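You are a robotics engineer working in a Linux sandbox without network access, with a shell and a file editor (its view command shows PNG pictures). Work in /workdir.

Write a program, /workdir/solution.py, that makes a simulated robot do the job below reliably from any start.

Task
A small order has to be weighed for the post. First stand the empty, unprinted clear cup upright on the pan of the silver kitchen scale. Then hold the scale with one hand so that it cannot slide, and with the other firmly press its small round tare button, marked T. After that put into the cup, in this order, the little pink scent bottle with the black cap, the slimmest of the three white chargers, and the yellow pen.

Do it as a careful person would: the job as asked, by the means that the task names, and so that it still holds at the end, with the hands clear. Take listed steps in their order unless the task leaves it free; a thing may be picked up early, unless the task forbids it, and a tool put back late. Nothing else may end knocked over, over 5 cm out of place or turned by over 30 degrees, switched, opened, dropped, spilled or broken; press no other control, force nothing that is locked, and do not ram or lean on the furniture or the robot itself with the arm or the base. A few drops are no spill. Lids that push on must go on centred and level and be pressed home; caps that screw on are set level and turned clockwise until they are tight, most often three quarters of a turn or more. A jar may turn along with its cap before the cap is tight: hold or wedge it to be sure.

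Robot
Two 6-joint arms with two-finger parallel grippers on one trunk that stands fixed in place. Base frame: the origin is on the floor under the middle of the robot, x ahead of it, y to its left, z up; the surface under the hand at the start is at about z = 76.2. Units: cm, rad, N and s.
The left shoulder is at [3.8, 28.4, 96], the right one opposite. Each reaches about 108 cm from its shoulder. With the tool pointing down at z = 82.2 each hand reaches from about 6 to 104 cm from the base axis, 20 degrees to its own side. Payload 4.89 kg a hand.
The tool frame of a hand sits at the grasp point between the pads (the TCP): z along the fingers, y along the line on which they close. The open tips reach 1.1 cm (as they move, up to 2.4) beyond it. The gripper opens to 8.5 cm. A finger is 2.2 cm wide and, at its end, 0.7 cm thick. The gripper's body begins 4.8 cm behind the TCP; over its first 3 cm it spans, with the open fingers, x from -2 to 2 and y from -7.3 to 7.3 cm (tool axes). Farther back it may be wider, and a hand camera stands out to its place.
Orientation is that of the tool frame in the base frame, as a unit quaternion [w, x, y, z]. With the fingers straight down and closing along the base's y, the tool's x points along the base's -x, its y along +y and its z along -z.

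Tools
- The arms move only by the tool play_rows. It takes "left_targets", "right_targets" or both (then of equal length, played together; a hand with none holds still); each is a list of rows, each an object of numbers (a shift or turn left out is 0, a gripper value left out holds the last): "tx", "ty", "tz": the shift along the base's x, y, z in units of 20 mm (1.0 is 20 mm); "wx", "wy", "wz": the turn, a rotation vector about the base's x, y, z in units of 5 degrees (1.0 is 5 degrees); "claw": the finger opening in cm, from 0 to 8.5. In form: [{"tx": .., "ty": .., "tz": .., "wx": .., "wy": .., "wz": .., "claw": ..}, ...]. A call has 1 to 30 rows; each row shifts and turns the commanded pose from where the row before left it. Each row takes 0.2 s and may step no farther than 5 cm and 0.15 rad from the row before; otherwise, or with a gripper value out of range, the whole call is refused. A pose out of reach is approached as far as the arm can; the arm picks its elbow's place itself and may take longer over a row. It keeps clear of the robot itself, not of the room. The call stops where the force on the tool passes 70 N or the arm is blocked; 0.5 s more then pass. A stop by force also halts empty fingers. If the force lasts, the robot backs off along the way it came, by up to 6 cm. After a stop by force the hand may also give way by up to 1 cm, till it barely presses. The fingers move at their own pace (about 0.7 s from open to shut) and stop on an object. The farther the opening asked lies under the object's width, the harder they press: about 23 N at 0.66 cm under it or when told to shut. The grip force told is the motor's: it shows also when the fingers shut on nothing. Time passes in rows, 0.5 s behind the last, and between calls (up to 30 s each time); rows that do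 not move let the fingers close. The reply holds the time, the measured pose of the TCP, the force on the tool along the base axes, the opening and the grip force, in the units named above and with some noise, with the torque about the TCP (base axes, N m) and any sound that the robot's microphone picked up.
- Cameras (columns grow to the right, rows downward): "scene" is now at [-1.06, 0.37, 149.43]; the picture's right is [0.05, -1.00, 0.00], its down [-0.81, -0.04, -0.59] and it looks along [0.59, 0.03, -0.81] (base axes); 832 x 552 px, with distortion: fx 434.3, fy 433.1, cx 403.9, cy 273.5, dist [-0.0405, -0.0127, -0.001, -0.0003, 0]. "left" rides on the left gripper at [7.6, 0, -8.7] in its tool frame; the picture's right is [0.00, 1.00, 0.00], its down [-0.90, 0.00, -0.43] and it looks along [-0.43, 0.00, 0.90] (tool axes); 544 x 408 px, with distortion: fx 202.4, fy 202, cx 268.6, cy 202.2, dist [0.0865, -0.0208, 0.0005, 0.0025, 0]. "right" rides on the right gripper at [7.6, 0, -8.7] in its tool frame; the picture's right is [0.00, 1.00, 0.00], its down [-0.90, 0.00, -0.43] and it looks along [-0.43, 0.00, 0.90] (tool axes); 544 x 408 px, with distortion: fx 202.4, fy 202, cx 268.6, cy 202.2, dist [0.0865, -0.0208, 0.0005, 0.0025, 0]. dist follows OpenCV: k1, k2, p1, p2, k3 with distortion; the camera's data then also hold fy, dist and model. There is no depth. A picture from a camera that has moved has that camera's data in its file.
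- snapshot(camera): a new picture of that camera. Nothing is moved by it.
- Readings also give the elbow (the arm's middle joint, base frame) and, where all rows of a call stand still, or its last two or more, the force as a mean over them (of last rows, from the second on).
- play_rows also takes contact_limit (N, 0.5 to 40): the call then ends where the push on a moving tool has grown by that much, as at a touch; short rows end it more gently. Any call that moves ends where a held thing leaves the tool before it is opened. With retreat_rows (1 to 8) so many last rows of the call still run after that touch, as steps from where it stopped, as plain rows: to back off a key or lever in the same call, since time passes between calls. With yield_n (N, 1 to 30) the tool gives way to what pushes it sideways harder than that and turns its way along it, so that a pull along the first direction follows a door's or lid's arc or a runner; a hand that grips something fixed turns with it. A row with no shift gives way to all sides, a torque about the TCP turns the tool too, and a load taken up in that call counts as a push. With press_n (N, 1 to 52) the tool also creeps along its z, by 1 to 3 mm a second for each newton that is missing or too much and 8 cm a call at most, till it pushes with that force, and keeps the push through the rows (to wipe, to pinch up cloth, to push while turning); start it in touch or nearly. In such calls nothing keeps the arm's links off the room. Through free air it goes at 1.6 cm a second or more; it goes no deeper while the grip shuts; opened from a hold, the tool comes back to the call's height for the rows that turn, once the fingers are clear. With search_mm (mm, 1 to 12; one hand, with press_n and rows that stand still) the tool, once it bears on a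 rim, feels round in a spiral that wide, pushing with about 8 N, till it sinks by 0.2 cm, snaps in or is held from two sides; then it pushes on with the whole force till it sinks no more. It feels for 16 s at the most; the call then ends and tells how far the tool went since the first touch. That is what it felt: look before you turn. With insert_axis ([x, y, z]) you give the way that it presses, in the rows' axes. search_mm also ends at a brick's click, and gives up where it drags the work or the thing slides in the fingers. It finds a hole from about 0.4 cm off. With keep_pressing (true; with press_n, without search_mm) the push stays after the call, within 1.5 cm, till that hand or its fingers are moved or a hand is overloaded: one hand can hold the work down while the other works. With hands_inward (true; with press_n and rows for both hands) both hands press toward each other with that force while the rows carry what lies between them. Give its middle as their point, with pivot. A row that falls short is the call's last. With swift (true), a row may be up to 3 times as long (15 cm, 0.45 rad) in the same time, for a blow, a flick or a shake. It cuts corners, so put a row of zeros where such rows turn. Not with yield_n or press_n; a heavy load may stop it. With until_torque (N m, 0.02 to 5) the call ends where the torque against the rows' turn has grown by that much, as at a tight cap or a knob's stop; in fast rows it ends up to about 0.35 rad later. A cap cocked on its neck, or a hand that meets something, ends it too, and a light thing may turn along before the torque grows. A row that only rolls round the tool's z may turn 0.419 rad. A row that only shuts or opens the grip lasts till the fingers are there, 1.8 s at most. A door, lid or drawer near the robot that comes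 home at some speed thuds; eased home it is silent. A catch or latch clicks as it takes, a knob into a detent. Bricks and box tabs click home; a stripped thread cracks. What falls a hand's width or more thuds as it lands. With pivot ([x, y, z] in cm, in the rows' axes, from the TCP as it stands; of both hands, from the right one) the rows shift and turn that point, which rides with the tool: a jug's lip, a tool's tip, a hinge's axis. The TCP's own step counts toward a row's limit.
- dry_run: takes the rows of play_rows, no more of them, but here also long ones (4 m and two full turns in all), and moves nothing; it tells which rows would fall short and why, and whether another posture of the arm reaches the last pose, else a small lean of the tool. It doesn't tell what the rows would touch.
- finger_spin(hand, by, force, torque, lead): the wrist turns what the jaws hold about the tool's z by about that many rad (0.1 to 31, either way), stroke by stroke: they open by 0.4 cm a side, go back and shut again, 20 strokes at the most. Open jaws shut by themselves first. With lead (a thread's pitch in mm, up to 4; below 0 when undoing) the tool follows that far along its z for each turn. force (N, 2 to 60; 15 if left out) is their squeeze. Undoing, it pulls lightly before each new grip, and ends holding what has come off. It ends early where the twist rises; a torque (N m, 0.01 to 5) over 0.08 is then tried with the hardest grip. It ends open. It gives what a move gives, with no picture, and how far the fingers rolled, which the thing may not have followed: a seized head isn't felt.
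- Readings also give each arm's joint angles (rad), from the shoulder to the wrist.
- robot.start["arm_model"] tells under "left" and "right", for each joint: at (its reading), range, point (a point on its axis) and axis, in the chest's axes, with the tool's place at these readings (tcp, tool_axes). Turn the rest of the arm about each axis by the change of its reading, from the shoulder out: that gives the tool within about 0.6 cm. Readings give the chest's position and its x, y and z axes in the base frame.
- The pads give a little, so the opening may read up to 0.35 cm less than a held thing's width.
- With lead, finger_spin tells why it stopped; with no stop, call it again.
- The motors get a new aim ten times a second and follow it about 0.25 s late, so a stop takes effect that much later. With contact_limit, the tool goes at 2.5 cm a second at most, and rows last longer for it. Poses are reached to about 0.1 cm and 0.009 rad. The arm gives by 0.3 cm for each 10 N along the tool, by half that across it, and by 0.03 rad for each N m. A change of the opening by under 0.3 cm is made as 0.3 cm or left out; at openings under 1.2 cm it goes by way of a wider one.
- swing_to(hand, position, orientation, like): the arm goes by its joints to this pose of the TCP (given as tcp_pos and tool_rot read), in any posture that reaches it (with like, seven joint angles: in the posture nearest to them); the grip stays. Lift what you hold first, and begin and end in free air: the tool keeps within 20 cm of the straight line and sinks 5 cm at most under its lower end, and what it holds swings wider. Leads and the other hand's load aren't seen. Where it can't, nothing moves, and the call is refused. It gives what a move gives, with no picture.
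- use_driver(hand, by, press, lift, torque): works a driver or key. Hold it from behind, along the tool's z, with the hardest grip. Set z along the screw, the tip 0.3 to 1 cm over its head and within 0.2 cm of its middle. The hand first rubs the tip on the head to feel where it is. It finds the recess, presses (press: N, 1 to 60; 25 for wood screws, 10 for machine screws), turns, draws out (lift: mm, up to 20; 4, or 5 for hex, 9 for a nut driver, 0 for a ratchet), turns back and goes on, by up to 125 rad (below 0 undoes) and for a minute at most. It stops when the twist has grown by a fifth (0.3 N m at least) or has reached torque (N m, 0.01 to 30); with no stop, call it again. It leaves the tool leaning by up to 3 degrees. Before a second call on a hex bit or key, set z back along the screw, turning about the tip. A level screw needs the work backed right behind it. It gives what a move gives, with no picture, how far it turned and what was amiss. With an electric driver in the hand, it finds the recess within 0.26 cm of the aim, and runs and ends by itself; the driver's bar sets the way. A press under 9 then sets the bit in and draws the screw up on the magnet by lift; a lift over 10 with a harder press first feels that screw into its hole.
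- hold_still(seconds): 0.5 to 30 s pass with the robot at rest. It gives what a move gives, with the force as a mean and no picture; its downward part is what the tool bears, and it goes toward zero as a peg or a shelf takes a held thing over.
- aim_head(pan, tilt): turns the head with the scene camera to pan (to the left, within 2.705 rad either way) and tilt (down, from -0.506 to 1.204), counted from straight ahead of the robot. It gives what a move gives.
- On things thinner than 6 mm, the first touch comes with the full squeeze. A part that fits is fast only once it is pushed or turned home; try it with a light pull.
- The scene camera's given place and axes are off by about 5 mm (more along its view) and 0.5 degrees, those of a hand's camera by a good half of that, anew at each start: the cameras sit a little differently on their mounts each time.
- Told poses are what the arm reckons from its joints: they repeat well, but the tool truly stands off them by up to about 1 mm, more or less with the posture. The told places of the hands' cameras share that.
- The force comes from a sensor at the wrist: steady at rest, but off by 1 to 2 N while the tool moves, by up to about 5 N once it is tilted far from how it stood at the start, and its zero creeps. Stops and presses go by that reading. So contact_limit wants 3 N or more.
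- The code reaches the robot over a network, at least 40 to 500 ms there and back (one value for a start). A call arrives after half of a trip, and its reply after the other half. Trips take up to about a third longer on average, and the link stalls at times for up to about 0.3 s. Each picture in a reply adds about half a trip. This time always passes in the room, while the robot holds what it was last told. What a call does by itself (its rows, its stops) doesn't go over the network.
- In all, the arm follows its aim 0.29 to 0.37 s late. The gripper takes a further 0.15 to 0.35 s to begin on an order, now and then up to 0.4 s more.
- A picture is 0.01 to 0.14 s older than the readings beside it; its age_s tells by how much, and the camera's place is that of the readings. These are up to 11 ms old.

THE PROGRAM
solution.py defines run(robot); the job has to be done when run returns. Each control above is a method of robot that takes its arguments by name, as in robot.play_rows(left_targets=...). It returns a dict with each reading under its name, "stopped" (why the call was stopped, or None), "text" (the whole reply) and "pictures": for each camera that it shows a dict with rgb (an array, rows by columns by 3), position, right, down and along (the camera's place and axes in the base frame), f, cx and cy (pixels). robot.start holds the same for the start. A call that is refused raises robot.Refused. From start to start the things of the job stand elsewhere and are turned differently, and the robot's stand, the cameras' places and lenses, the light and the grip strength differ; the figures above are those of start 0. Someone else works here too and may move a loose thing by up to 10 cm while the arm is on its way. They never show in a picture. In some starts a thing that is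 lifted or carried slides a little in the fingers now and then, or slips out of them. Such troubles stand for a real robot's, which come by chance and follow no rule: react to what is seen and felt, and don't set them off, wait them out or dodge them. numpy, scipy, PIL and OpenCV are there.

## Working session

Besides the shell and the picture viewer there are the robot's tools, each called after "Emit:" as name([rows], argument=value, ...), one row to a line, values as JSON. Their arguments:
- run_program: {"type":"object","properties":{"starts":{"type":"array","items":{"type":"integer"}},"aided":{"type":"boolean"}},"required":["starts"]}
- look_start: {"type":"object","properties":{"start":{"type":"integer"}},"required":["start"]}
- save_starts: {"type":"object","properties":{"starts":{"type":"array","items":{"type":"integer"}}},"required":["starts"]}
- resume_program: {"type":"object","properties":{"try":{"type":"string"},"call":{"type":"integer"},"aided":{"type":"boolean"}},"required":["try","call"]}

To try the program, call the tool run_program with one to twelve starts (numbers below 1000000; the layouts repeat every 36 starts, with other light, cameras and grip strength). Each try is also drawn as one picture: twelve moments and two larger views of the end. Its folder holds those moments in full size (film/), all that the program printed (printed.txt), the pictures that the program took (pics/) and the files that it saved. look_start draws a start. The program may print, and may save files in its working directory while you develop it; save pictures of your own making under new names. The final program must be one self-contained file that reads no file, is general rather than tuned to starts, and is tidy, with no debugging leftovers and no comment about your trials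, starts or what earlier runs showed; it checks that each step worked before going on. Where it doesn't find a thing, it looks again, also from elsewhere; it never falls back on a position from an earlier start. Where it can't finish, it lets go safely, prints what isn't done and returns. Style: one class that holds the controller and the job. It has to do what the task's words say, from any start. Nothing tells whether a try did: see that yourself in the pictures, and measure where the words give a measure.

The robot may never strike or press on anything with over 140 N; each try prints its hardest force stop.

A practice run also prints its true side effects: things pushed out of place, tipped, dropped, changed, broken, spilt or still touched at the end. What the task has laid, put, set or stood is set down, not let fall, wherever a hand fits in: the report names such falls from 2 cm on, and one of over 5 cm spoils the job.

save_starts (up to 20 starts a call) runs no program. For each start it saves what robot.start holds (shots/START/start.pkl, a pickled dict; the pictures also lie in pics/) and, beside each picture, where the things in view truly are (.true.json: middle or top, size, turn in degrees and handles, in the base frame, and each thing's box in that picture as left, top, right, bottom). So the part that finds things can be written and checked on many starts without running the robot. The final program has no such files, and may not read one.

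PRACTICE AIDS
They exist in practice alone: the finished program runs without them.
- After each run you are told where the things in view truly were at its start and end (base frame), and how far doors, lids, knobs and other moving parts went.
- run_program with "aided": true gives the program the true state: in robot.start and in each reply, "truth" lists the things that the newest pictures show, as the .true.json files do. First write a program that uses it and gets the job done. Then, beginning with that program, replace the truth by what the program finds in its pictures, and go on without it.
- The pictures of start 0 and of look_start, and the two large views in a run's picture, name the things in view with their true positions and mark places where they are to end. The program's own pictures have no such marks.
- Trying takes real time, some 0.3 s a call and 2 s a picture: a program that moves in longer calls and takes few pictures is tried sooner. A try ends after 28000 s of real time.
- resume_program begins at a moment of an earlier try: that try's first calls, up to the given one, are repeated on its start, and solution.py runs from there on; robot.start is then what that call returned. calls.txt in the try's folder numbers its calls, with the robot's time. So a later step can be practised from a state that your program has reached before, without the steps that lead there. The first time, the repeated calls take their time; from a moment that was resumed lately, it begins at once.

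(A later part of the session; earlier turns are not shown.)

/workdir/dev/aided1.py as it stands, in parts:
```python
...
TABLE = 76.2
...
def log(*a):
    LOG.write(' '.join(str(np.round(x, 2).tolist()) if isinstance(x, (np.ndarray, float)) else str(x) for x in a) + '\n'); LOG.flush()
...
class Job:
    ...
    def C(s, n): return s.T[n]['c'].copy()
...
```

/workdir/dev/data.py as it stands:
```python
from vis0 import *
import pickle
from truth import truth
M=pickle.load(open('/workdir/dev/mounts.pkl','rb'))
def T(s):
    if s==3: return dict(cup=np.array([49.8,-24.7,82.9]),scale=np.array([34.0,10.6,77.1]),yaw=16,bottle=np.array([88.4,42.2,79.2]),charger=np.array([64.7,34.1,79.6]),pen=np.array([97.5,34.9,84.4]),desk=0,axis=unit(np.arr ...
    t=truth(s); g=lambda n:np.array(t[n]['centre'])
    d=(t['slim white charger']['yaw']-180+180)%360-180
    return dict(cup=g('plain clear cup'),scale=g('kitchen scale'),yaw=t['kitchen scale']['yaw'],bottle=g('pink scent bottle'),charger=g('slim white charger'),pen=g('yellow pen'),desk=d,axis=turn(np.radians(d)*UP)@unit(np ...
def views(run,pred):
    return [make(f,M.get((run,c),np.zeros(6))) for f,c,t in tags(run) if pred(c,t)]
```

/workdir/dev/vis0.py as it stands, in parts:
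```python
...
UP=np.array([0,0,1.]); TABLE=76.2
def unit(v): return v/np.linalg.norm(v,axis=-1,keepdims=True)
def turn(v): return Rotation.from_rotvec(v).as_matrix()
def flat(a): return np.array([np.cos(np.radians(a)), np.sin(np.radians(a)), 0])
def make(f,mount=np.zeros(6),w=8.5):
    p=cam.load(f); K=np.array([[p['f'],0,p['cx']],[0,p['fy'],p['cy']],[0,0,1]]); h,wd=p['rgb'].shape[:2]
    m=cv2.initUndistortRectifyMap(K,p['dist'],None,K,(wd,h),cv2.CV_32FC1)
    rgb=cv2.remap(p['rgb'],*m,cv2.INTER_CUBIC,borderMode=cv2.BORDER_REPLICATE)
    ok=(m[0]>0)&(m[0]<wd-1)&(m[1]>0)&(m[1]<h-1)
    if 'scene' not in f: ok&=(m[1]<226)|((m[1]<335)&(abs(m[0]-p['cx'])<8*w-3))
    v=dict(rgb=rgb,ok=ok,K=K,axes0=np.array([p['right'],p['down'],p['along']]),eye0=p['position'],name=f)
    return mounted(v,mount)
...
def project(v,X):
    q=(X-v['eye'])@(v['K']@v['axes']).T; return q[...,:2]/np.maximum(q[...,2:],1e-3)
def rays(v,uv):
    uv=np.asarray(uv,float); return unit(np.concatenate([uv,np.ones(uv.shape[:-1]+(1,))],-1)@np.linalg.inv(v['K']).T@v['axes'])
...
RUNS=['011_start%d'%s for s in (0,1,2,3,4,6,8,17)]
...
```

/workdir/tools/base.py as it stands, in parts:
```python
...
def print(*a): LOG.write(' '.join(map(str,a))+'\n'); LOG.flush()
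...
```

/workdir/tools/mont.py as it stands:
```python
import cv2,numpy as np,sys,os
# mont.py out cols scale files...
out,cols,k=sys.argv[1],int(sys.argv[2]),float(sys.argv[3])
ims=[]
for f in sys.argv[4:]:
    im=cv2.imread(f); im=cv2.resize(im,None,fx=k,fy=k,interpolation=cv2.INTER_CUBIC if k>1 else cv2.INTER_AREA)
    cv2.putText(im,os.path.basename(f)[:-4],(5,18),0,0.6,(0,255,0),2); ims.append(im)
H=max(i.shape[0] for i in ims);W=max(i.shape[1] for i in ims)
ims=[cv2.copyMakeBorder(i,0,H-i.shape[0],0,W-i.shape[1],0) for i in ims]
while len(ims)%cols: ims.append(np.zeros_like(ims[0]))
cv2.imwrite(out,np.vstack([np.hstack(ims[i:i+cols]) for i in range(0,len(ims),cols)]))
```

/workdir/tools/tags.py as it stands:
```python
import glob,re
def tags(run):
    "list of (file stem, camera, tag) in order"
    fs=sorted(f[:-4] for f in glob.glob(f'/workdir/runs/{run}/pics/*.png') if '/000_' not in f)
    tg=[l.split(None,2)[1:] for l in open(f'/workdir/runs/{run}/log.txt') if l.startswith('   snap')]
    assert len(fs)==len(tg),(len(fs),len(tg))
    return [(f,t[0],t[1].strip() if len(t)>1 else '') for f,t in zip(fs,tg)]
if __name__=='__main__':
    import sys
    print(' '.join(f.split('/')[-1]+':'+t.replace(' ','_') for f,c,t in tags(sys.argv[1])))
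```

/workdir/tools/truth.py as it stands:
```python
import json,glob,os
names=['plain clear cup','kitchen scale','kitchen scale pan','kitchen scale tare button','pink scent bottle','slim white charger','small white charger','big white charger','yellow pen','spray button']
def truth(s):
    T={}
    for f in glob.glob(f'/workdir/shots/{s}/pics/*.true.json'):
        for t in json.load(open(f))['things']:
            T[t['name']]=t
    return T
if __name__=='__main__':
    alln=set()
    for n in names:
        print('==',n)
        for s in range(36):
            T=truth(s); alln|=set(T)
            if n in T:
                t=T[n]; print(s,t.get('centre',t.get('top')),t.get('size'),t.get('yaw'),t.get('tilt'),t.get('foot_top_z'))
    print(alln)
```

View /workdir/view/a.png

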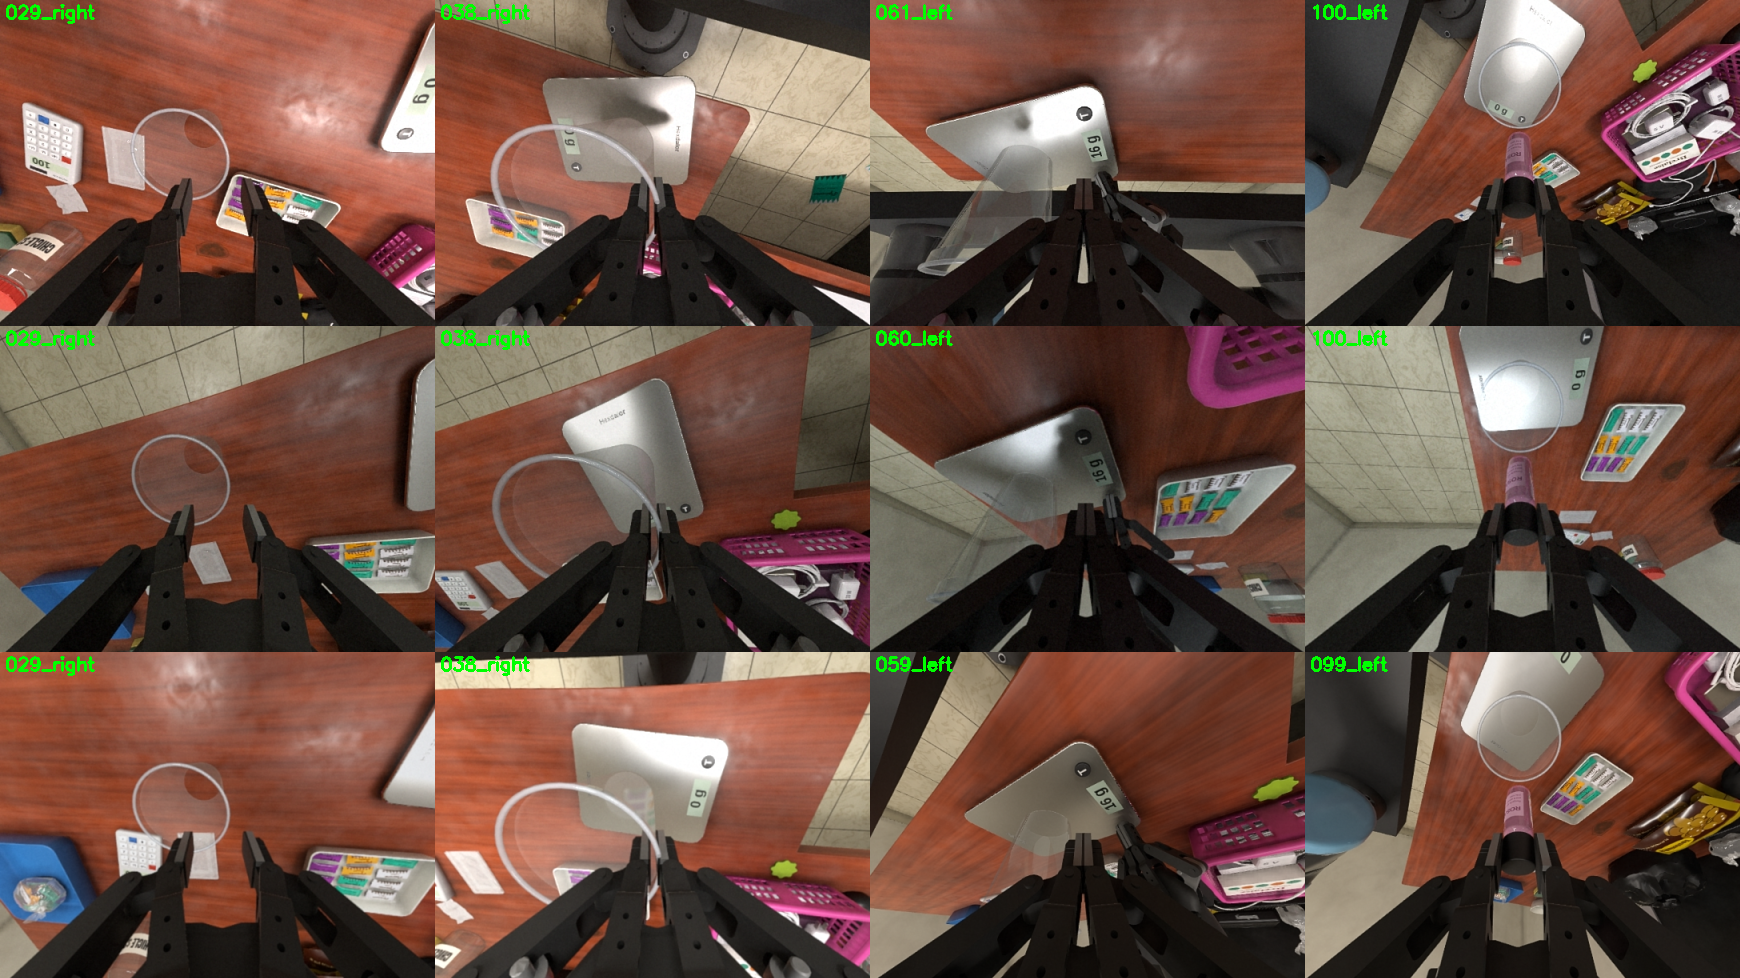

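```bash
cd /workdir/dev && cat > vis1.py <<'E'
from data import *
from scipy import ndimage
def balance(views):
    px=np.concatenate([cv2.blur(v['rgb'],(3,3))[v['ok']][::7] for v in views]).astype(float)+4
    px=px[px.max(1)>50]; tint=np.log(px[:,[0,2]]/px[:,1:2]); c=np.array([.65,-.35])
    for _ in range(8):
        near=np.linalg.norm(tint-c,axis=1)<.2; c=tint[near].mean(0)
    return (np.exp([.62-c[0],0,-.32-c[1]])/np.median(px[near,1])).astype(np.float32)   # wood green -> 1
def cue(v,name):
    if name not in v:
        r,g,b=np.moveaxis((cv2.GaussianBlur(v['rgb'].astype(np.float32),(0,0),.5)+4)*v['gain'],2,0)
        red,blue=np.log(r/g),np.log(b/g)
        bell=lambda x,m,s:1/(1+((x-m)/s)**4)
        v[name]={'pink':lambda:bell(red,.37,.15)*bell(blue,.16,.13)*np.clip(g*4-1.2,0,1),
          'yellow':lambda:np.clip((g-b)/g/.75,0,1)*bell((r-g)/np.maximum(g-b,.01),.18,.22)*np.clip(g*1.5-.9,0,1),
          'white':lambda:np.clip(np.log(np.minimum(np.minimum(r,g),b)*2)/2.1,0,1.2),
          'dark':lambda:np.clip(np.log(1.9/np.maximum(np.maximum(r,g),b))/1.1,0,1),
          'grey':lambda:np.clip((.45-(r-b)/(r+b)*1.0)/.35,0,1)*np.clip((.42-red)/.3,0,1)}[name]().astype(np.float32)
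    return v[name]
def sample(im,uv,fill=0):
    uv=np.asarray(uv,np.float32); m=uv.reshape(-1,uv.shape[-2],2)
    return cv2.remap(im,m,None,cv2.INTER_LINEAR,borderValue=fill).reshape(uv.shape[:-1])
def rod(r,z0,z1): return np.array([(r*np.cos(a),r*np.sin(a),z) for a in np.arange(12)*np.pi/6 for z in (z0,z1)])
def block(half,centre=(0,0,0),r=0):
    c=np.array(list(itertools.product((-1,1),repeat=3)))
    return np.concatenate([c*(np.array(half)-r*(1-e)) for e in np.eye(3)]+[c*(np.array(half)-.42*r)])+centre if r else c*half+np.array(centre,float)
THINGS={'bottle':dict(parts=[(rod(1.25,-3,3),'pink',1),(rod(1.2,3,5.2),'dark',.5)],r=1.25,cue='pink'),
 'pen':dict(parts=[(rod(.56,-2.35,2.35),'yellow',1),(rod(.5,-6,-2.35),'white',.35)],r=.55,cue='yellow'),
 'charger':dict(parts=[(block((1,1.3,2.2),r=.35),'white',1)]+[(block((.3,.06,.75),(0,y,3.05)),'white',.15) for y in (-.63,.63)],r=1.3,cue='white')}
SOFT=dict(pink=.8,yellow=.8,white=.15,dark=.4,grey=.6)
def match(view,parts,c,R,reach):
    hulls=[]
    for pts,name,w in parts:
        X=pts@R.T+c; uv=project(view,X); h=uv[cv2.convexHull(uv.astype(np.float32),returnPoints=False)[:,0]]
        e=np.concatenate([h[1:],h[:1]])-h; L=np.hypot(*e.T)+1e-9; n=e[:,::-1]*[1,-1]/L[:,None]
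        hulls.append((np.linalg.norm(X.mean(0)-view['eye']),h,e,L,n,name,w))
    tot=seen=0
    for far,h,e,L,n,name,w in hulls:
        s=np.cumsum(L); t=(np.arange(48)+.5)/48*s[-1]; i=np.searchsorted(s,t); p=h[i]+e[i]*(1-(s[i]-t)/L[i])[:,None]
        thin=((h*n).sum(1)@L)/2/s[-1]; d=max(1.1,reach*view['K'][0,0]/far)
        q=np.stack([p-min(d,thin)*n[i],p+d*n[i],p-thin*n[i]])
        use=sample(view['okf'],q[1:2])[0]>.5
        for f2,h2,_,_,n2,name2,_ in hulls:
            if f2<far and name2!=name: use&=(q[0]@n2.T-(h2*n2).sum(1)).max(1)>0
        a,b,m=sample(cue(view,name),q); k=SOFT[name]; x=a-b
        tot+=w*((.7*(1+k)*x/(abs(x)+k)+.3*np.minimum(m,.8)/.8)@use)/48; seen+=w*use.sum()/48
    return tot,seen
def score(views,parts,c,R,reach=0):
    t,s=np.sum([match(v,parts,c,R,reach) for v in views],0); return t/(s+.3*sum(p[2] for p in parts))*(1+.3/len(views))
def fit(views,parts,c,R,stages=(.4,0),free=6,n=220):
    for reach in stages:
        st=(.15+reach)*np.array([1,1,1,.5,.5,.5])[:free]
        pose=lambda x:(c+x[:3],R@turn(np.r_[x[3:],[0]*(6-free)]))
        r=minimize(lambda x:-score(views,parts,*pose(x),reach),np.zeros(free),method='Nelder-Mead',options=dict(initial_simplex=np.r_[np.zeros((1,free)),np.diag(st)],maxfev=n,xatol=.02,fatol=.002))
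        c,R=pose(r.x)
    return -r.fun,c,R
def spots(views,thing,lo,hi,n=6,step=.6):
    grid=np.stack(np.meshgrid(*[np.arange(a,b,step,dtype=np.float32) for a,b in zip(lo,hi)],indexing='ij'),-1)
    tot=0; cnt=0
    for v in views:
        im=cue(v,thing['cue']); r=thing['r']*v['K'][0,0]/((v['eye'][2]-TABLE-4)/-v['axes'][2,2])
        disc=lambda k:cv2.getStructuringElement(cv2.MORPH_ELLIPSE,(int(k)|1,)*2)
        core=cv2.morphologyEx(cv2.blur(im,(3,3)),cv2.MORPH_OPEN,disc(1.2*r)); im=core-cv2.morphologyEx(core,cv2.MORPH_OPEN,disc(4.5*r))
        im=cv2.GaussianBlur(im,(0,0),.7*r)
        uv=project(v,grid); ok=sample(v['okf'],uv); tot=tot+np.sqrt(sample(im,uv))*ok; cnt=cnt+ok
    vol=tot/np.maximum(cnt+.5,3); out=[]
    for _ in range(n):
        i=np.unravel_index(vol.argmax(),vol.shape); out.append((vol[i],grid[i].astype(float)))
        vol[tuple(slice(max(0,k-m),k+m+1) for k,m in zip(i,(4,4,9)))]=0
    return out
def frame(z,x):
    y=unit(np.cross(z,x)); return np.c_[np.cross(y,z),y,z]
def guesses(name):
    G=[frame(flat(a),UP) for a in range(0,360,30)]
    if name=='charger': return G+[R@turn([0,0,np.pi/2]) for R in G]
    return G+[np.eye(3)]+[frame(unit(UP+k*flat(a)),UP) for a in range(0,360,60) for k in (.3,1)]
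def find(views,name,lo,hi,n=6,keep=3):
    th=THINGS[name]; C=[]
    for s,c in spots(views,th,lo,hi,n):
        G=sorted(((score(views,th['parts'],c,R,.5),k,R) for k,R in enumerate(guesses(name))),key=lambda g:-g[0])
        C.append((G[0][0],c,G[0][2],s))
    C.sort(key=lambda g:-g[0]); out=[]
    for s0,c,R,s in C[:keep]:
        f=fit(views,th['parts'],c,R,free=6 if name=='charger' else 5)
        R2=f[2]@np.diag([1,-1,-1]); s2=score(views,th['parts'],f[1],R2)
        if s2>f[0]: f=fit(views,th['parts'],f[1],R2,(0,),free=6 if name=='charger' else 5)
        out.append(f+(s,s0))
    return sorted(out,key=lambda g:-g[0])
G={}
def V(run,pred):
    vs=[]
    for f,c,t in tags(run):
        if pred(c,t):
            if (run,c) not in G: G[run,c]=balance(views(run,lambda cc,tt:cc==c and tt=='survey'))
            v=make(f,M.get((run,c),np.zeros(6))); v['gain']=G[run,c]; v['okf']=v['ok'].astype(np.float32); v['tag']=t; vs.append(v)
    return vs
def want(t,name):
    return {'bottle':(t['bottle'],UP),'pen':(t['pen']+5.4*t['axis'],t['axis']),'charger':(t['charger']+.8*flat(t['desk']),-flat(t['desk']))}[name]
def show(res,c0,ax): return ' | '.join('%.2f(%.2f,%.2f) %s %s'%(r[0],r[3],r[4],(r[1]-c0).round(1).tolist(),int(np.degrees(np.arccos(r[2][:,2]@ax)))) for r in res)
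if __name__=='__main__':
  for name,tag in (('bottle','pink scent bottle'),('charger','slim white charger'),('pen','yellow pen')):
    for run in RUNS:
        t=T(int(run.split('start')[1])); c0,ax=want(t,name); t0=time.time()
        if sys.argv[1]=='survey': res=find(V(run,lambda c,g:c=='left' and g=='survey'),name,(30,-30,TABLE+.5),(110,70,96),10)
        else: res=find(V(run,lambda c,g:g.startswith(tag))[:3],name,[c0[0]-14,c0[1]-14,TABLE+.5],[c0[0]+14,c0[1]+14,96])
        print(name,run[9:],'%.1fs'%(time.time()-t0),show(res,c0,ax))
E
python3 vis1.py trip
```

```text
bottle 0 0.8s 0.84(0.75,0.68) [0.2, -0.1, 0.1] 1 | 0.84(0.62,0.77) [0.2, -0.0, 0.1] 1 | 0.84(0.67,0.49) [-0.0, 0.0, 0.5] 2
bottle 1 0.9s 0.84(0.76,0.61) [0.1, -0.0, -0.1] 1 | 0.84(0.69,0.48) [0.1, -0.0, -0.2] 1 | 0.84(0.65,0.75) [0.2, -0.1, -0.3] 0
bottle 2 0.9s 0.85(0.77,0.62) [0.4, -0.2, -0.5] 1 | 0.85(0.48,0.53) [0.4, -0.2, -0.5] 1 | 0.85(0.74,0.62) [0.4, -0.1, -0.5] 1
bottle 3 0.8s 0.86(0.75,0.62) [0.1, -0.2, -0.2] 1 | 0.86(0.70,0.46) [0.2, -0.3, -0.4] 1 | 0.86(0.49,0.53) [0.3, -0.3, -0.5] 0
bottle 4 0.9s 0.81(0.73,0.64) [0.3, -0.2, -0.2] 1 | 0.81(0.70,0.56) [0.0, -0.1, 0.2] 2 | 0.36(0.52,0.31) [-4.2, 2.1, 8.0] 24
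bottle 6 0.9s 0.86(0.76,0.64) [0.2, -0.0, -0.1] 1 | 0.86(0.40,0.47) [0.2, -0.1, -0.2] 1 | 0.86(0.72,0.52) [0.2, -0.0, -0.1] 1
bottle 8 0.9s 0.85(0.70,0.48) [0.1, -0.0, 0.0] 1 | 0.85(0.64,0.73) [-0.0, 0.0, 0.2] 1 | 0.85(0.77,0.57) [-0.1, 0.1, 0.5] 2
bottle 17 0.8s 0.86(0.76,0.72) [0.1, -0.0, -0.1] 1 | 0.86(0.72,0.52) [0.1, -0.0, -0.1] 1 | 0.69(0.54,0.62) [0.5, 0.0, 0.7] 14
charger 0 1.0s 0.87(0.71,0.69) [-0.0, 0.0, 0.5] 4 | 0.60(0.77,0.58) [7.2, -3.4, 2.7] 149 | 0.53(0.75,0.57) [4.6, -2.0, 6.6] 139
charger 1 0.8s 0.82(0.71,0.78) [-0.2, -0.0, 0.5] 6 | 0.51(0.71,0.65) [4.8, -2.2, 6.2] 35 | 0.50(0.71,0.53) [7.2, -2.2, 3.5] 73
charger 2 0.8s 0.84(0.72,0.86) [0.0, -0.1, 0.2] 4 | 0.59(0.74,0.59) [7.1, -3.6, 2.6] 149 | 0.54(0.72,0.58) [4.4, -2.1, 6.7] 138
charger 3 0.8s 0.86(0.70,0.88) [0.0, -0.2, -0.1] 2 | 0.59(0.68,0.59) [-1.2, -9.6, 1.5] 72 | 0.52(0.74,0.64) [4.7, -2.3, 6.0] 36
charger 4 0.9s 0.85(0.70,0.73) [-0.0, -0.1, 0.2] 3 | 0.51(0.76,0.60) [5.4, -2.7, 5.3] 154 | 0.47(0.72,0.51) [10.2, -2.6, -0.1] 86
charger 6 0.9s 0.86(0.71,0.75) [-0.0, -0.0, 0.1] 3 | 0.54(0.69,0.61) [-1.7, -9.5, 1.5] 80 | 0.53(0.76,0.62) [4.6, -2.0, 6.3] 141
charger 8 0.8s 0.87(0.72,0.74) [-0.1, -0.0, 0.3] 4 | 0.59(0.69,0.64) [-1.3, -9.4, 1.9] 68 | 0.50(0.75,0.64) [4.5, -2.1, 6.4] 148
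charger 17 1.0s 0.86(0.73,0.74) [0.1, -0.1, 0.2] 4 | 0.60(0.78,0.58) [7.5, 2.4, 2.7] 150 | 0.58(0.68,0.62) [5.9, -7.7, 1.8] 68
pen 0 0.6s 0.79(0.67,0.74) [0.0, 0.1, 0.0] 2 | 0.79(0.44,0.42) [-0.1, 0.1, 0.1] 0 | 0.60(0.56,0.47) [1.2, 1.0, -3.9] 46
pen 1 0.7s 0.75(0.70,0.66) [-0.0, 0.0, -0.2] 3 | 0.63(0.58,0.50) [0.6, 0.6, -2.8] 50 | 0.48(0.45,0.42) [-1.0, -0.6, 1.6] 95
pen 2 0.6s 0.78(0.53,0.57) [-0.1, -0.1, 0.1] 1 | 0.78(0.65,0.82) [-0.1, -0.1, 0.1] 1 | 0.63(0.53,0.50) [0.1, 0.5, -2.4] 36
pen 3 0.7s 0.77(0.43,0.43) [-0.1, -0.2, -0.1] 0 | 0.72(0.69,0.71) [0.1, -0.0, -1.0] 10 | 0.63(0.54,0.47) [0.8, -0.3, 0.4] 32
pen 4 0.8s 0.80(0.59,0.59) [0.0, -0.0, -0.1] 1 | 0.80(0.52,0.46) [-0.0, -0.0, -0.0] 0 | 0.74(0.69,0.64) [0.0, 0.1, -0.7] 7
pen 6 0.7s 0.38(0.49,0.31) [4.4, 1.2, -1.2] 45 | 0.37(0.45,0.33) [5.1, 1.5, -1.9] 45 | 0.34(0.33,0.33) [1.8, 0.8, -1.1] 22
pen 8 0.7s 0.79(0.69,0.63) [-0.1, 0.0, -0.1] 2 | 0.79(0.51,0.44) [-0.1, 0.0, -0.0] 1 | 0.62(0.56,0.45) [0.8, 0.9, -3.7] 42
pen 17 0.5s 0.25(0.29,0.24) [-0.3, -0.3, 0.2] 4 | 0.19(0.19,0.18) [7.7, 9.0, -12.7] 110 | 0.18(0.22,0.18) [3.6, 5.8, -12.7] 23
```

```bash
cd /workdir/dev && python3 vis1.py survey; cd ..; P=runs/011_start17/pics; Q=runs/011_start4/pics; python3 tools/mont.py view/a.png 4 0.75 $(python3 tools/tags.py 011_start17 | tr ' ' '\n' | grep left:survey | sed "s#\(.*\):.*#$P/\1.png#") $(python3 tools/tags.py 011_start4 | tr ' ' '\n' | grep left:survey | sed "s#\(.*\):.*#$Q/\1.png#")
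```

```text
bottle 0 1.2s 0.68(0.67,0.55) [-0.0, 0.1, 0.4] 1 | 0.34(0.54,0.41) [-20.3, -9.7, 0.4] 16 | 0.26(0.36,0.30) [-23.2, -10.7, 0.2] 85
bottle 1 1.1s 0.63(0.67,0.50) [-0.0, 0.2, 0.1] 2 | 0.32(0.40,0.32) [1.8, 0.6, -1.9] 103 | 0.30(0.41,0.31) [-21.1, -12.4, -0.7] 23
bottle 2 1.1s 0.72(0.72,0.48) [0.2, -0.0, -0.0] 1 | 0.32(0.37,0.26) [-20.1, -11.4, -0.8] 15 | 0.25(0.47,0.24) [-20.4, -9.7, 2.2] 14
bottle 3 1.1s 0.67(0.65,0.59) [0.1, -0.1, -0.1] 1 | 0.37(0.46,0.34) [2.3, 0.6, -2.3] 97 | 0.27(0.39,0.31) [-19.1, -8.9, -2.1] 15
bottle 4 1.1s 0.72(0.68,0.50) [0.1, -0.1, 0.2] 2 | 0.40(0.63,0.44) [-20.1, -10.9, 0.3] 13 | 0.32(0.53,0.38) [-19.6, -8.2, -0.5] 12
bottle 6 1.1s 0.72(0.69,0.59) [0.0, 0.1, 0.1] 1 | 0.34(0.54,0.39) [-20.2, -11.0, 0.5] 5 | 0.31(0.33,0.35) [-20.8, -13.5, -1.9] 18
bottle 8 1.1s 0.69(0.70,0.59) [-0.1, 0.1, 0.3] 1 | 0.34(0.42,0.29) [1.8, 0.7, -1.8] 102 | 0.32(0.49,0.38) [-20.2, -9.8, 0.2] 14
bottle 17 1.0s 0.83(0.73,0.69) [-0.0, -0.1, 0.1] 1 | 0.38(0.29,0.34) [2.6, 4.3, -2.9] 10 | 0.22(0.40,0.26) [-6.8, -23.1, -0.5] 78
charger 0 1.2s 0.76(0.67,0.61) [-0.0, -0.2, 0.6] 6 | 0.59(0.62,0.59) [34.4, 3.0, 8.5] 148 | 0.52(0.58,0.60) [10.9, -7.7, 3.4] 11
charger 1 1.2s 0.75(0.57,0.64) [31.7, 34.8, 3.9] 81 | 0.72(0.65,0.72) [-0.0, -0.2, 0.5] 6 | 0.58(0.58,0.60) [34.9, 3.4, 8.1] 152
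charger 2 1.3s 0.76(0.68,0.74) [0.1, -0.0, 0.3] 4 | 0.74(0.71,0.66) [31.8, 34.6, 4.0] 77 | 0.70(0.71,0.69) [32.0, 36.5, 3.7] 96
charger 3 1.4s 0.67(0.61,0.60) [2.9, -44.2, -2.4] 90 | 0.56(0.58,0.59) [11.0, -7.7, 2.5] 13 | 0.56(0.60,0.59) [10.6, -16.3, 2.6] 8
charger 4 1.3s 0.81(0.69,0.64) [-0.0, -0.2, 0.3] 1 | 0.70(0.64,0.64) [31.1, 34.5, 4.5] 80 | 0.65(0.63,0.63) [32.3, 35.9, 3.5] 78
charger 6 1.2s 0.76(0.68,0.58) [0.0, -0.2, 0.4] 6 | 0.75(0.66,0.61) [31.7, 34.9, 4.2] 84 | 0.59(0.62,0.62) [34.9, 3.3, 8.5] 151
charger 8 1.2s 0.77(0.68,0.66) [31.6, 34.8, 4.3] 86 | 0.74(0.68,0.59) [0.0, -0.2, 0.5] 6 | 0.60(0.62,0.62) [34.9, 3.3, 8.4] 153
charger 17 1.2s 0.71(0.72,0.69) [0.0, -0.1, 0.3] 15 | 0.60(0.59,0.58) [5.8, -7.8, 1.3] 99 | 0.54(0.58,0.58) [6.3, 1.5, 2.2] 117
pen 0 0.8s 0.76(0.61,0.60) [-0.1, 0.1, 0.0] 0 | 0.65(0.67,0.59) [-7.0, -37.0, -3.7] 85 | 0.64(0.62,0.65) [-6.1, -38.6, -4.6] 94
pen 1 0.9s 0.66(0.55,0.53) [-0.1, 0.0, -0.1] 1 | 0.59(0.52,0.56) [-7.3, -36.6, -3.8] 84 | 0.57(0.61,0.55) [-7.1, -36.5, -4.1] 81
pen 2 0.9s 0.69(0.65,0.61) [0.0, -0.1, -0.2] 4 | 0.64(0.55,0.58) [-6.7, -37.9, -4.5] 89 | 0.60(0.59,0.55) [-7.6, -35.1, -3.3] 57
pen 3 0.9s 0.62(0.63,0.61) [-5.3, -40.0, -5.8] 54 | 0.55(0.76,0.62) [-3.4, -31.2, -5.2] 52 | 0.54(0.73,0.58) [-4.5, -28.1, -5.2] 88
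pen 4 0.9s 0.59(0.71,0.59) [-2.6, -31.7, -5.4] 79 | 0.57(0.65,0.57) [-3.7, -30.0, -4.8] 89 | 0.54(0.70,0.60) [-3.5, -29.6, -5.0] 49
pen 6 0.9s 0.75(0.65,0.59) [0.0, 0.0, -0.1] 1 | 0.64(0.68,0.57) [-7.1, -36.9, -3.8] 85 | 0.52(0.66,0.56) [-5.0, -23.8, -11.1] 84
pen 8 0.9s 0.74(0.61,0.58) [-0.1, 0.1, -0.0] 1 | 0.63(0.58,0.57) [-5.8, -39.6, -5.2] 98 | 0.60(0.64,0.59) [-6.7, -37.2, -4.4] 80
pen 17 0.9s 0.65(0.69,0.66) [8.9, -26.8, -11.4] 84 | 0.57(0.47,0.50) [9.0, -25.4, -10.6] 88 | 0.55(0.64,0.60) [6.0, -25.1, -8.0] 56
```

View /workdir/view/a.png

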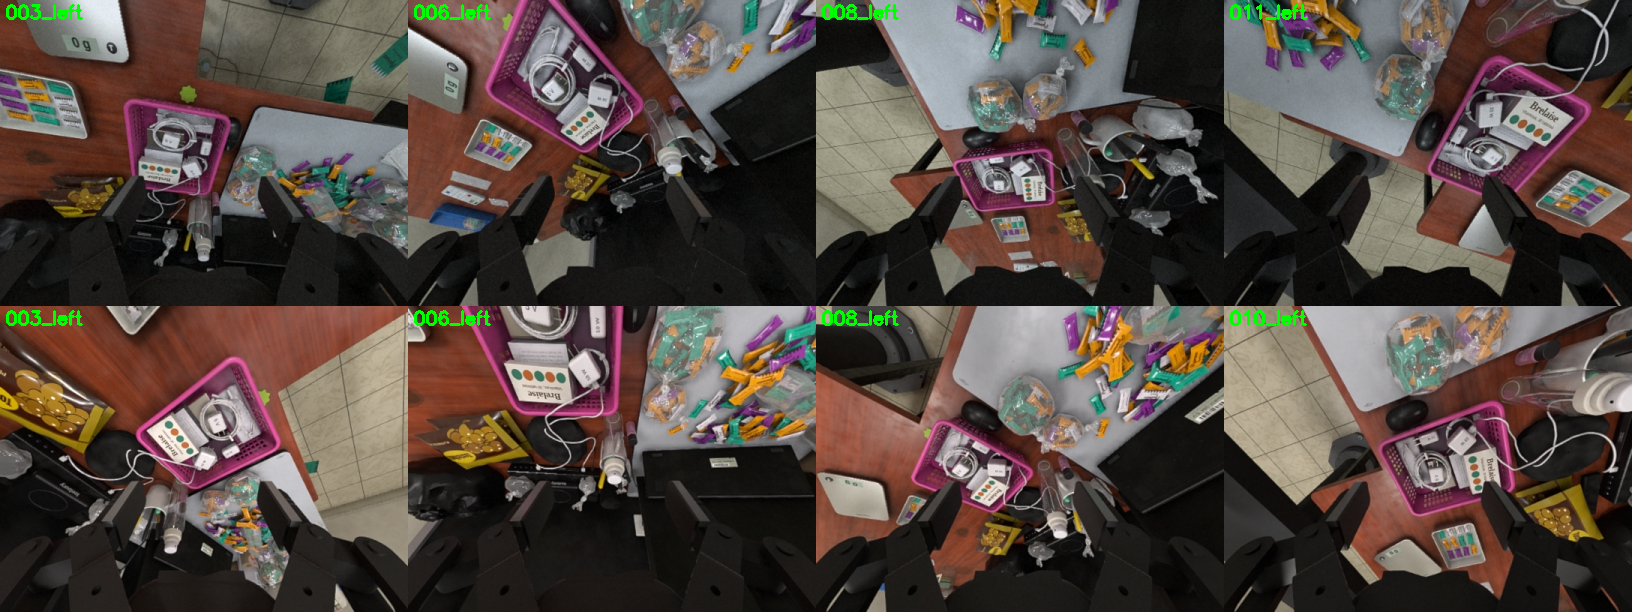

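```bash
cd /workdir/dev && cat > vis2.py <<'E'
from vis1 import *
def cloud(views):
    def detail(v):
        g=np.log(cv2.GaussianBlur(v['rgb'].astype(np.float32),(0,0),.7)+25); return g-cv2.GaussianBlur(g,(0,0),3)
    def plane(v,z):
        P=v['K']@v['axes']; return np.c_[P[:,:2],P@(z*UP-v['eye'])]
    ref=views[0]; D=[detail(v) for v in views]; size=ref['ok'].shape[::-1]
    zs=np.arange(TABLE-1.2,min(102,ref['eye'][2]-7),.4); win=lambda x:cv2.blur(x,(7,7))
    dot=lambda a,b:win((a*b).sum(2)); e0=dot(D[0],D[0]); S=[]
    for z in zs:
        s=[]
        for v,d in zip(views[1:],D[1:]):
            H=plane(v,z)@np.linalg.inv(plane(ref,z)); w=cv2.warpPerspective(d*v['okf'][...,None],H,size,flags=cv2.INTER_LINEAR|cv2.WARP_INVERSE_MAP)
            s.append(2*dot(D[0],w)/(e0+dot(w,w)+2e-4))
        S.append(np.minimum(*s)*.5+(s[0]+s[1])*.25)
    S=np.array(S); k=S.argmax(0); best=S.max(0)
    S[abs(np.arange(len(zs))[:,None,None]-k)<5]=-1
    good=(best>.7)&(best-S.max(0)>.12)&(cv2.erode(ref['okf'],np.ones((7,7)))>0)&((D[0]**2).sum(2)>.4*e0)
    v,u=np.nonzero(good); d=rays(ref,np.c_[u,v]); P=ref['eye']+d*((zs[k[good]]-ref['eye'][2])/d[:,2])[:,None]
    from scipy.spatial import cKDTree
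    return P[cKDTree(P).query(P,12)[0][:,-1]<.7]
def draw(P,c,marks=(),h=22,k=10):
    im=np.zeros((2*h*k,2*h*k,3),np.uint8); P=P[np.argsort(P[:,2])]
    col=cv2.applyColorMap(np.clip((P[:,2]-75)/25*255,0,255).astype(np.uint8),cv2.COLORMAP_TURBO)[:,0]
    px=lambda p:(int((c[1]+h-p[1])*k),int((c[0]+h-p[0])*k))
    for p,cc in zip(P,col): cv2.circle(im,px(p),1,cc.tolist(),-1)
    for p,r in marks: cv2.circle(im,px(p),int(r*k),(255,255,255),1)
    return im
if __name__=='__main__':
    rows=[]
    for run in ('011_start3','011_start1'):
        t=T(int(run[9:])); row=[]
        for name,tag in (('bottle','pink scent bottle'),('charger','slim white charger'),('pen','yellow pen')):
            t0=time.time(); P=cloud(V(run,lambda c,g:g.startswith(tag))[:3]); print(len(P),time.time()-t0)
            b=t['bottle']; row.append(draw(P,want(t,name)[0],[(b,1.25),(b+[-2.7,-5.2,0],2.5),(b+[7.3,-4.9,0],4.1),(t['charger'],2)]))
        rows.append(np.hstack(row))
    cv2.imwrite('../view/a.png',np.vstack(rows))
E
python3 vis2.py
```

```text
30488 1.6866538524627686
26818 1.4628725051879883
24509 1.6761975288391113
34096 1.4993786811828613
30991 1.549604892730713
27815 1.4694411754608154
```

View /workdir/view/a.png

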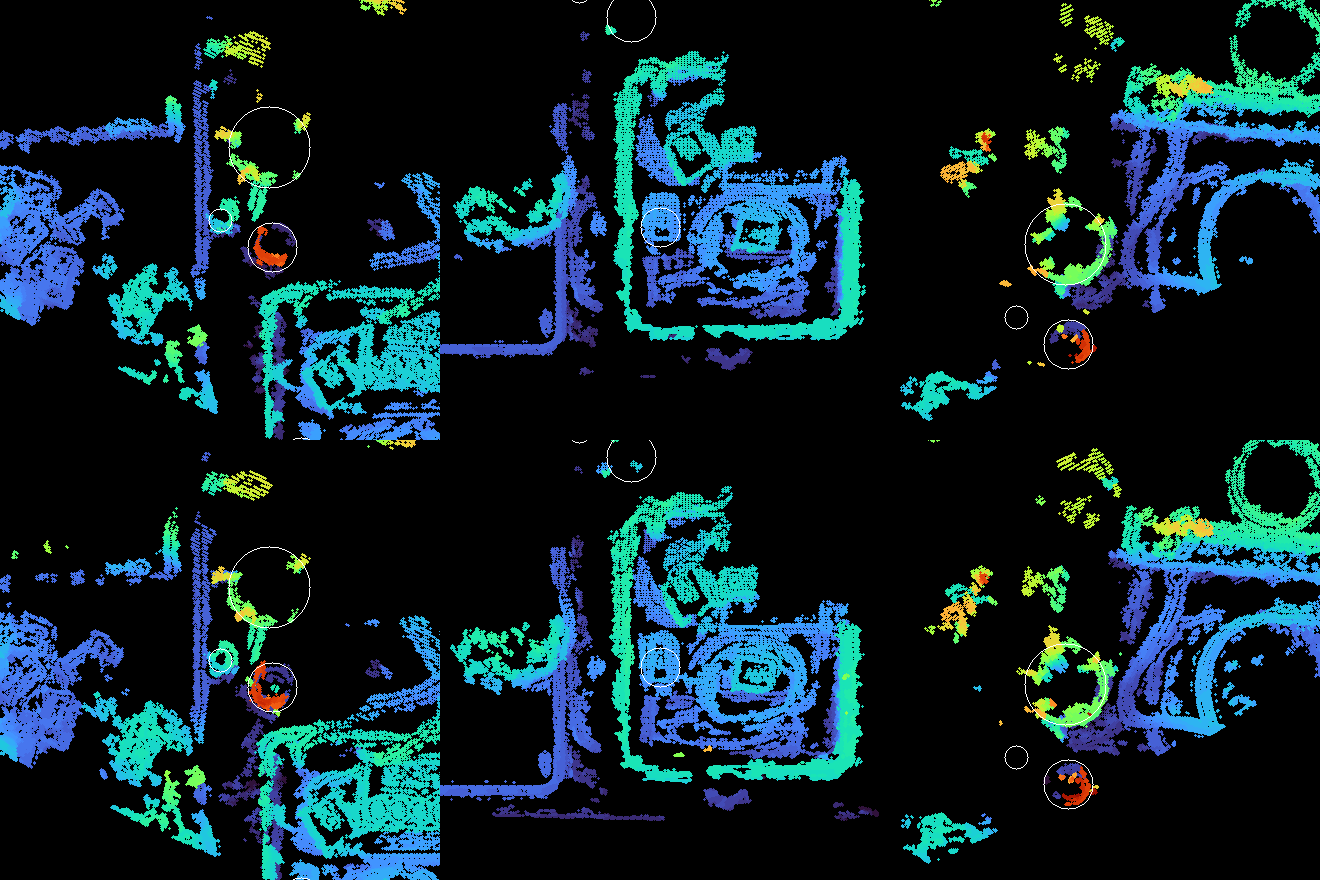

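```bash
cd /workdir/dev && cat > vis3.py <<'E'
from vis1 import *
def ring(views,centres,R,radius=5.1,gap=.42):
    a=np.arange(48)*np.pi/24; e=np.c_[np.cos(a),np.sin(a)]@R[:,:2].T; tot=cnt=0
    for v in views:
        p=project(v,(centres[:,None]+radius*e).astype(np.float32)); t=np.roll(p,1,1)-np.roll(p,-1,1)
        d=np.maximum(2.2,gap*v['K'][0,0]/((centres-v['eye'])@v['axes'][2]))[:,None,None]*unit(t[...,::-1]*[1,-1])
        im=cue(v,'white'); m,i,o=sample(im,p),sample(im,p-d),sample(im,p+d); ok=sample(v['okf'],p)
        x=np.maximum(np.maximum(m-np.maximum(i,o),.6*(np.minimum(i,o)-m)),0)
        tot=tot+(x/(x+.04)*ok).sum(1); cnt=cnt+ok.sum(1)
    return tot/np.maximum(cnt,28*len(views))
def rings(views,lo,hi,z,step=.3,R=np.eye(3),n=3):
    g=np.stack(np.meshgrid(np.arange(lo[0],hi[0],step),np.arange(lo[1],hi[1],step),[z]),-1).reshape(-1,3)
    s=np.concatenate([ring(views,g[i:i+5000],R) for i in range(0,len(g),5000)]); out=[]
    for _ in range(n):
        k=s.argmax(); out.append((s[k],g[k])); s[np.linalg.norm(g-g[k],axis=1)<4]=0
    return out
def start_view(s,c='scene'):
    v=make(f'/workdir/shots/{s}/pics/000_{c}'); v['gain']=balance([v]); v['okf']=v['ok'].astype(np.float32); return v
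if __name__=='__main__':
    for run in RUNS:
        t=T(int(run[9:])); v=V(run,lambda c,g:g in('cup hover',))[-1:]+V(run,lambda c,g:g in('cup at',))[-1:]
        if run=='011_start4': continue
        r=minimize(lambda x:-ring(v,x[None,:3],np.eye(3),x[3])[0],np.r_[t['cup']+6.55*UP,5.1],method='Nelder-Mead',options=dict(initial_simplex=np.r_[t['cup']+6.55*UP,5.1]+np.r_[np.zeros((1,4)),np.eye(4)*.1]))
        out=[run,round(-r.fun,2),(r.x-np.r_[t['cup'],0]).round(2)]
        pan=t['scale']+1.8*flat(t['yaw']+90)
        for tag in ('cup placed','over cup','tared'):
            q=rings(V(run,lambda c,g:g==tag)[:1],pan-12,pan+12,91.25,.2,n=2); out+=[tag,round(q[0][0],2),(q[0][1]-pan)[:2].round(1),round(q[1][0],2)]
        print(*out)
    for s in range(36):
        t0=time.time(); q=rings([start_view(s)],(15,-75),(110,60),89.45,.35); tr=truth(s).get('plain clear cup')
        print(s,'%.2f %.2f'%(q[0][0],q[1][0]),(q[0][1][:2]-(tr['centre'][:2] if tr else 0)).round(1),end='; ')
    print(time.time()-t0)
E
python3 vis3.py
```

```text
011_start0 0.61 [ 0.08 -0.11  6.43  5.25] cup placed 0.37 [ 0.2 -0.2] 0.32 over cup 0.44 [0.2 0.2] 0.31 tared 0.55 [-0.2 -0. ] 0.27
011_start1 0.82 [0.09 0.01 6.61 5.36] cup placed 0.56 [-0.   0.2] 0.31 over cup 0.49 [0.4 0.2] 0.33 tared 0.48 [ 0.4 -0.6] 0.25
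011_start2 0.82 [-0.12  0.03  6.64  5.32] cup placed 0.47 [-0.2 -0.2] 0.27 over cup 0.4 [-0.2 -0.2] 0.28 tared 0.45 [0.2 1. ] 0.27
011_start3 0.64 [-0.02 -0.01  6.62  5.23] cup placed 0.43 [-0.   0.2] 0.33 over cup 0.39 [-0. -0.] 0.32 tared 0.47 [-0.4 -0.6] 0.26
011_start6 0.6 [-0.1   0.04  6.6   5.16] cup placed 0.59 [-0.2 -0. ] 0.28 over cup 0.45 [ 0.4 -0.2] 0.39 tared 0.47 [-0. -0.] 0.29
011_start8 0.83 [-0.02 -0.04  6.65  5.36] cup placed 0.5 [-0.2 -0.2] 0.33 over cup 0.36 [-0.  -0.4] 0.32 tared 0.41 [1.  0.4] 0.3
011_start17 0.71 [ 0.01 -0.08  6.47  5.3 ] cup placed 0.45 [ 0.  -0.2] 0.35 over cup 0.34 [ 0.2 -0.4] 0.34 tared 0.56 [ 1.2 -0.4] 0.32
0 0.51 0.48 [28.2 47.4]; 1 0.53 0.52 [35.9 49.7]; 2 0.54 0.47 [0.4 1.1]; 3 0.48 0.48 [ 49.6 -25.3]; 4 0.46 0.40 [28.9 60.6]; 5 0.54 0.47 [ 30.  -30.2]; 6 0.49 0.46 [0.4 0. ]; 7 0.55 0.51 [ 44.7 -26.7]; 8 0.58 0.53 [0.  0.1]; 9 0.49 0.46 [30.5 52.1]; 10 0.49 0.43 [0.2 0.8]; 11 0.48 0.46 [70.3 16. ]; 12 0.50 0.48 [31.3 62. ]; 13 0.57 0.56 [40.7 43.9]; 14 0.49 0.43 [32.6 54.7]; 15 0.52 0.42 [ 0.1 -0. ]; 16 0.50 0.50 [ 46.1 -26.4]; 17 0.42 0.40 [-15.   65.4]; 18 0.49 0.49 [22.3 44.4]; 19 0.49 0.44 [75.2 19.8]; 20 0.45 0.41 [29.4 46.7]; 21 0.52 0.52 [ 27.9 -26. ]; 22 0.56 0.48 [0.6 0.5]; 23 0.57 0.47 [ 0.2 -0.3]; 24 0.52 0.46 [75.9 20.5]; 25 0.51 0.50 [0.8 0.3]; 26 0.56 0.51 [-0.1 -0.7]; 27 0.55 0.52 [-0.5  0.1]; 28 0.59 0.50 [-0.9  0.2]; 29 0.54 0.49 [0.3 0.7]; 30 0.62 0.47 [0.1 0.3]; 31 0.54 0.53 [ 0.1 -0.1]; 32 0.59 0.43 [ 37.4 -37.9]; 33 0.57 0.50 [-0.4  0.3]; 34 0.61 0.46 [-1.2  0.7]; 35 0.49 0.46 [30.5 51.1]; 0.6248779296875
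```

```bash
cd /workdir/dev && python3 - <<'E'
from vis3 import *
def rect(v,c,z,h=8,k=14):
    g=np.arange(-h,h,1/k); X,Y=np.meshgrid(-g,-g,indexing='ij'); uv=project(v,np.stack([X+c[0],Y+c[1],z+0*X],-1)).astype(np.float32)
    return np.clip(cv2.remap(v['rgb'],uv,None,cv2.INTER_CUBIC)*v['gain']*65,0,255).astype(np.uint8)
rows=[np.hstack([rect(start_view(s),truth(s)['plain clear cup']['centre'],89.5) for s in (0,1,4,9,12,14,20)])]
for tag in ('cup placed','over cup','tared'):
    row=[]
    for run in RUNS[:4]+RUNS[5:]:
        t=T(int(run[9:])); row.append(rect(V(run,lambda c,g:g==tag)[0],t['scale']+1.8*flat(t['yaw']+90),91.3))
    rows.append(np.hstack(row))
cv2.imwrite('../view/a.png',np.vstack(rows)[:,:,::-1])
E
```

```text
(no output)
```

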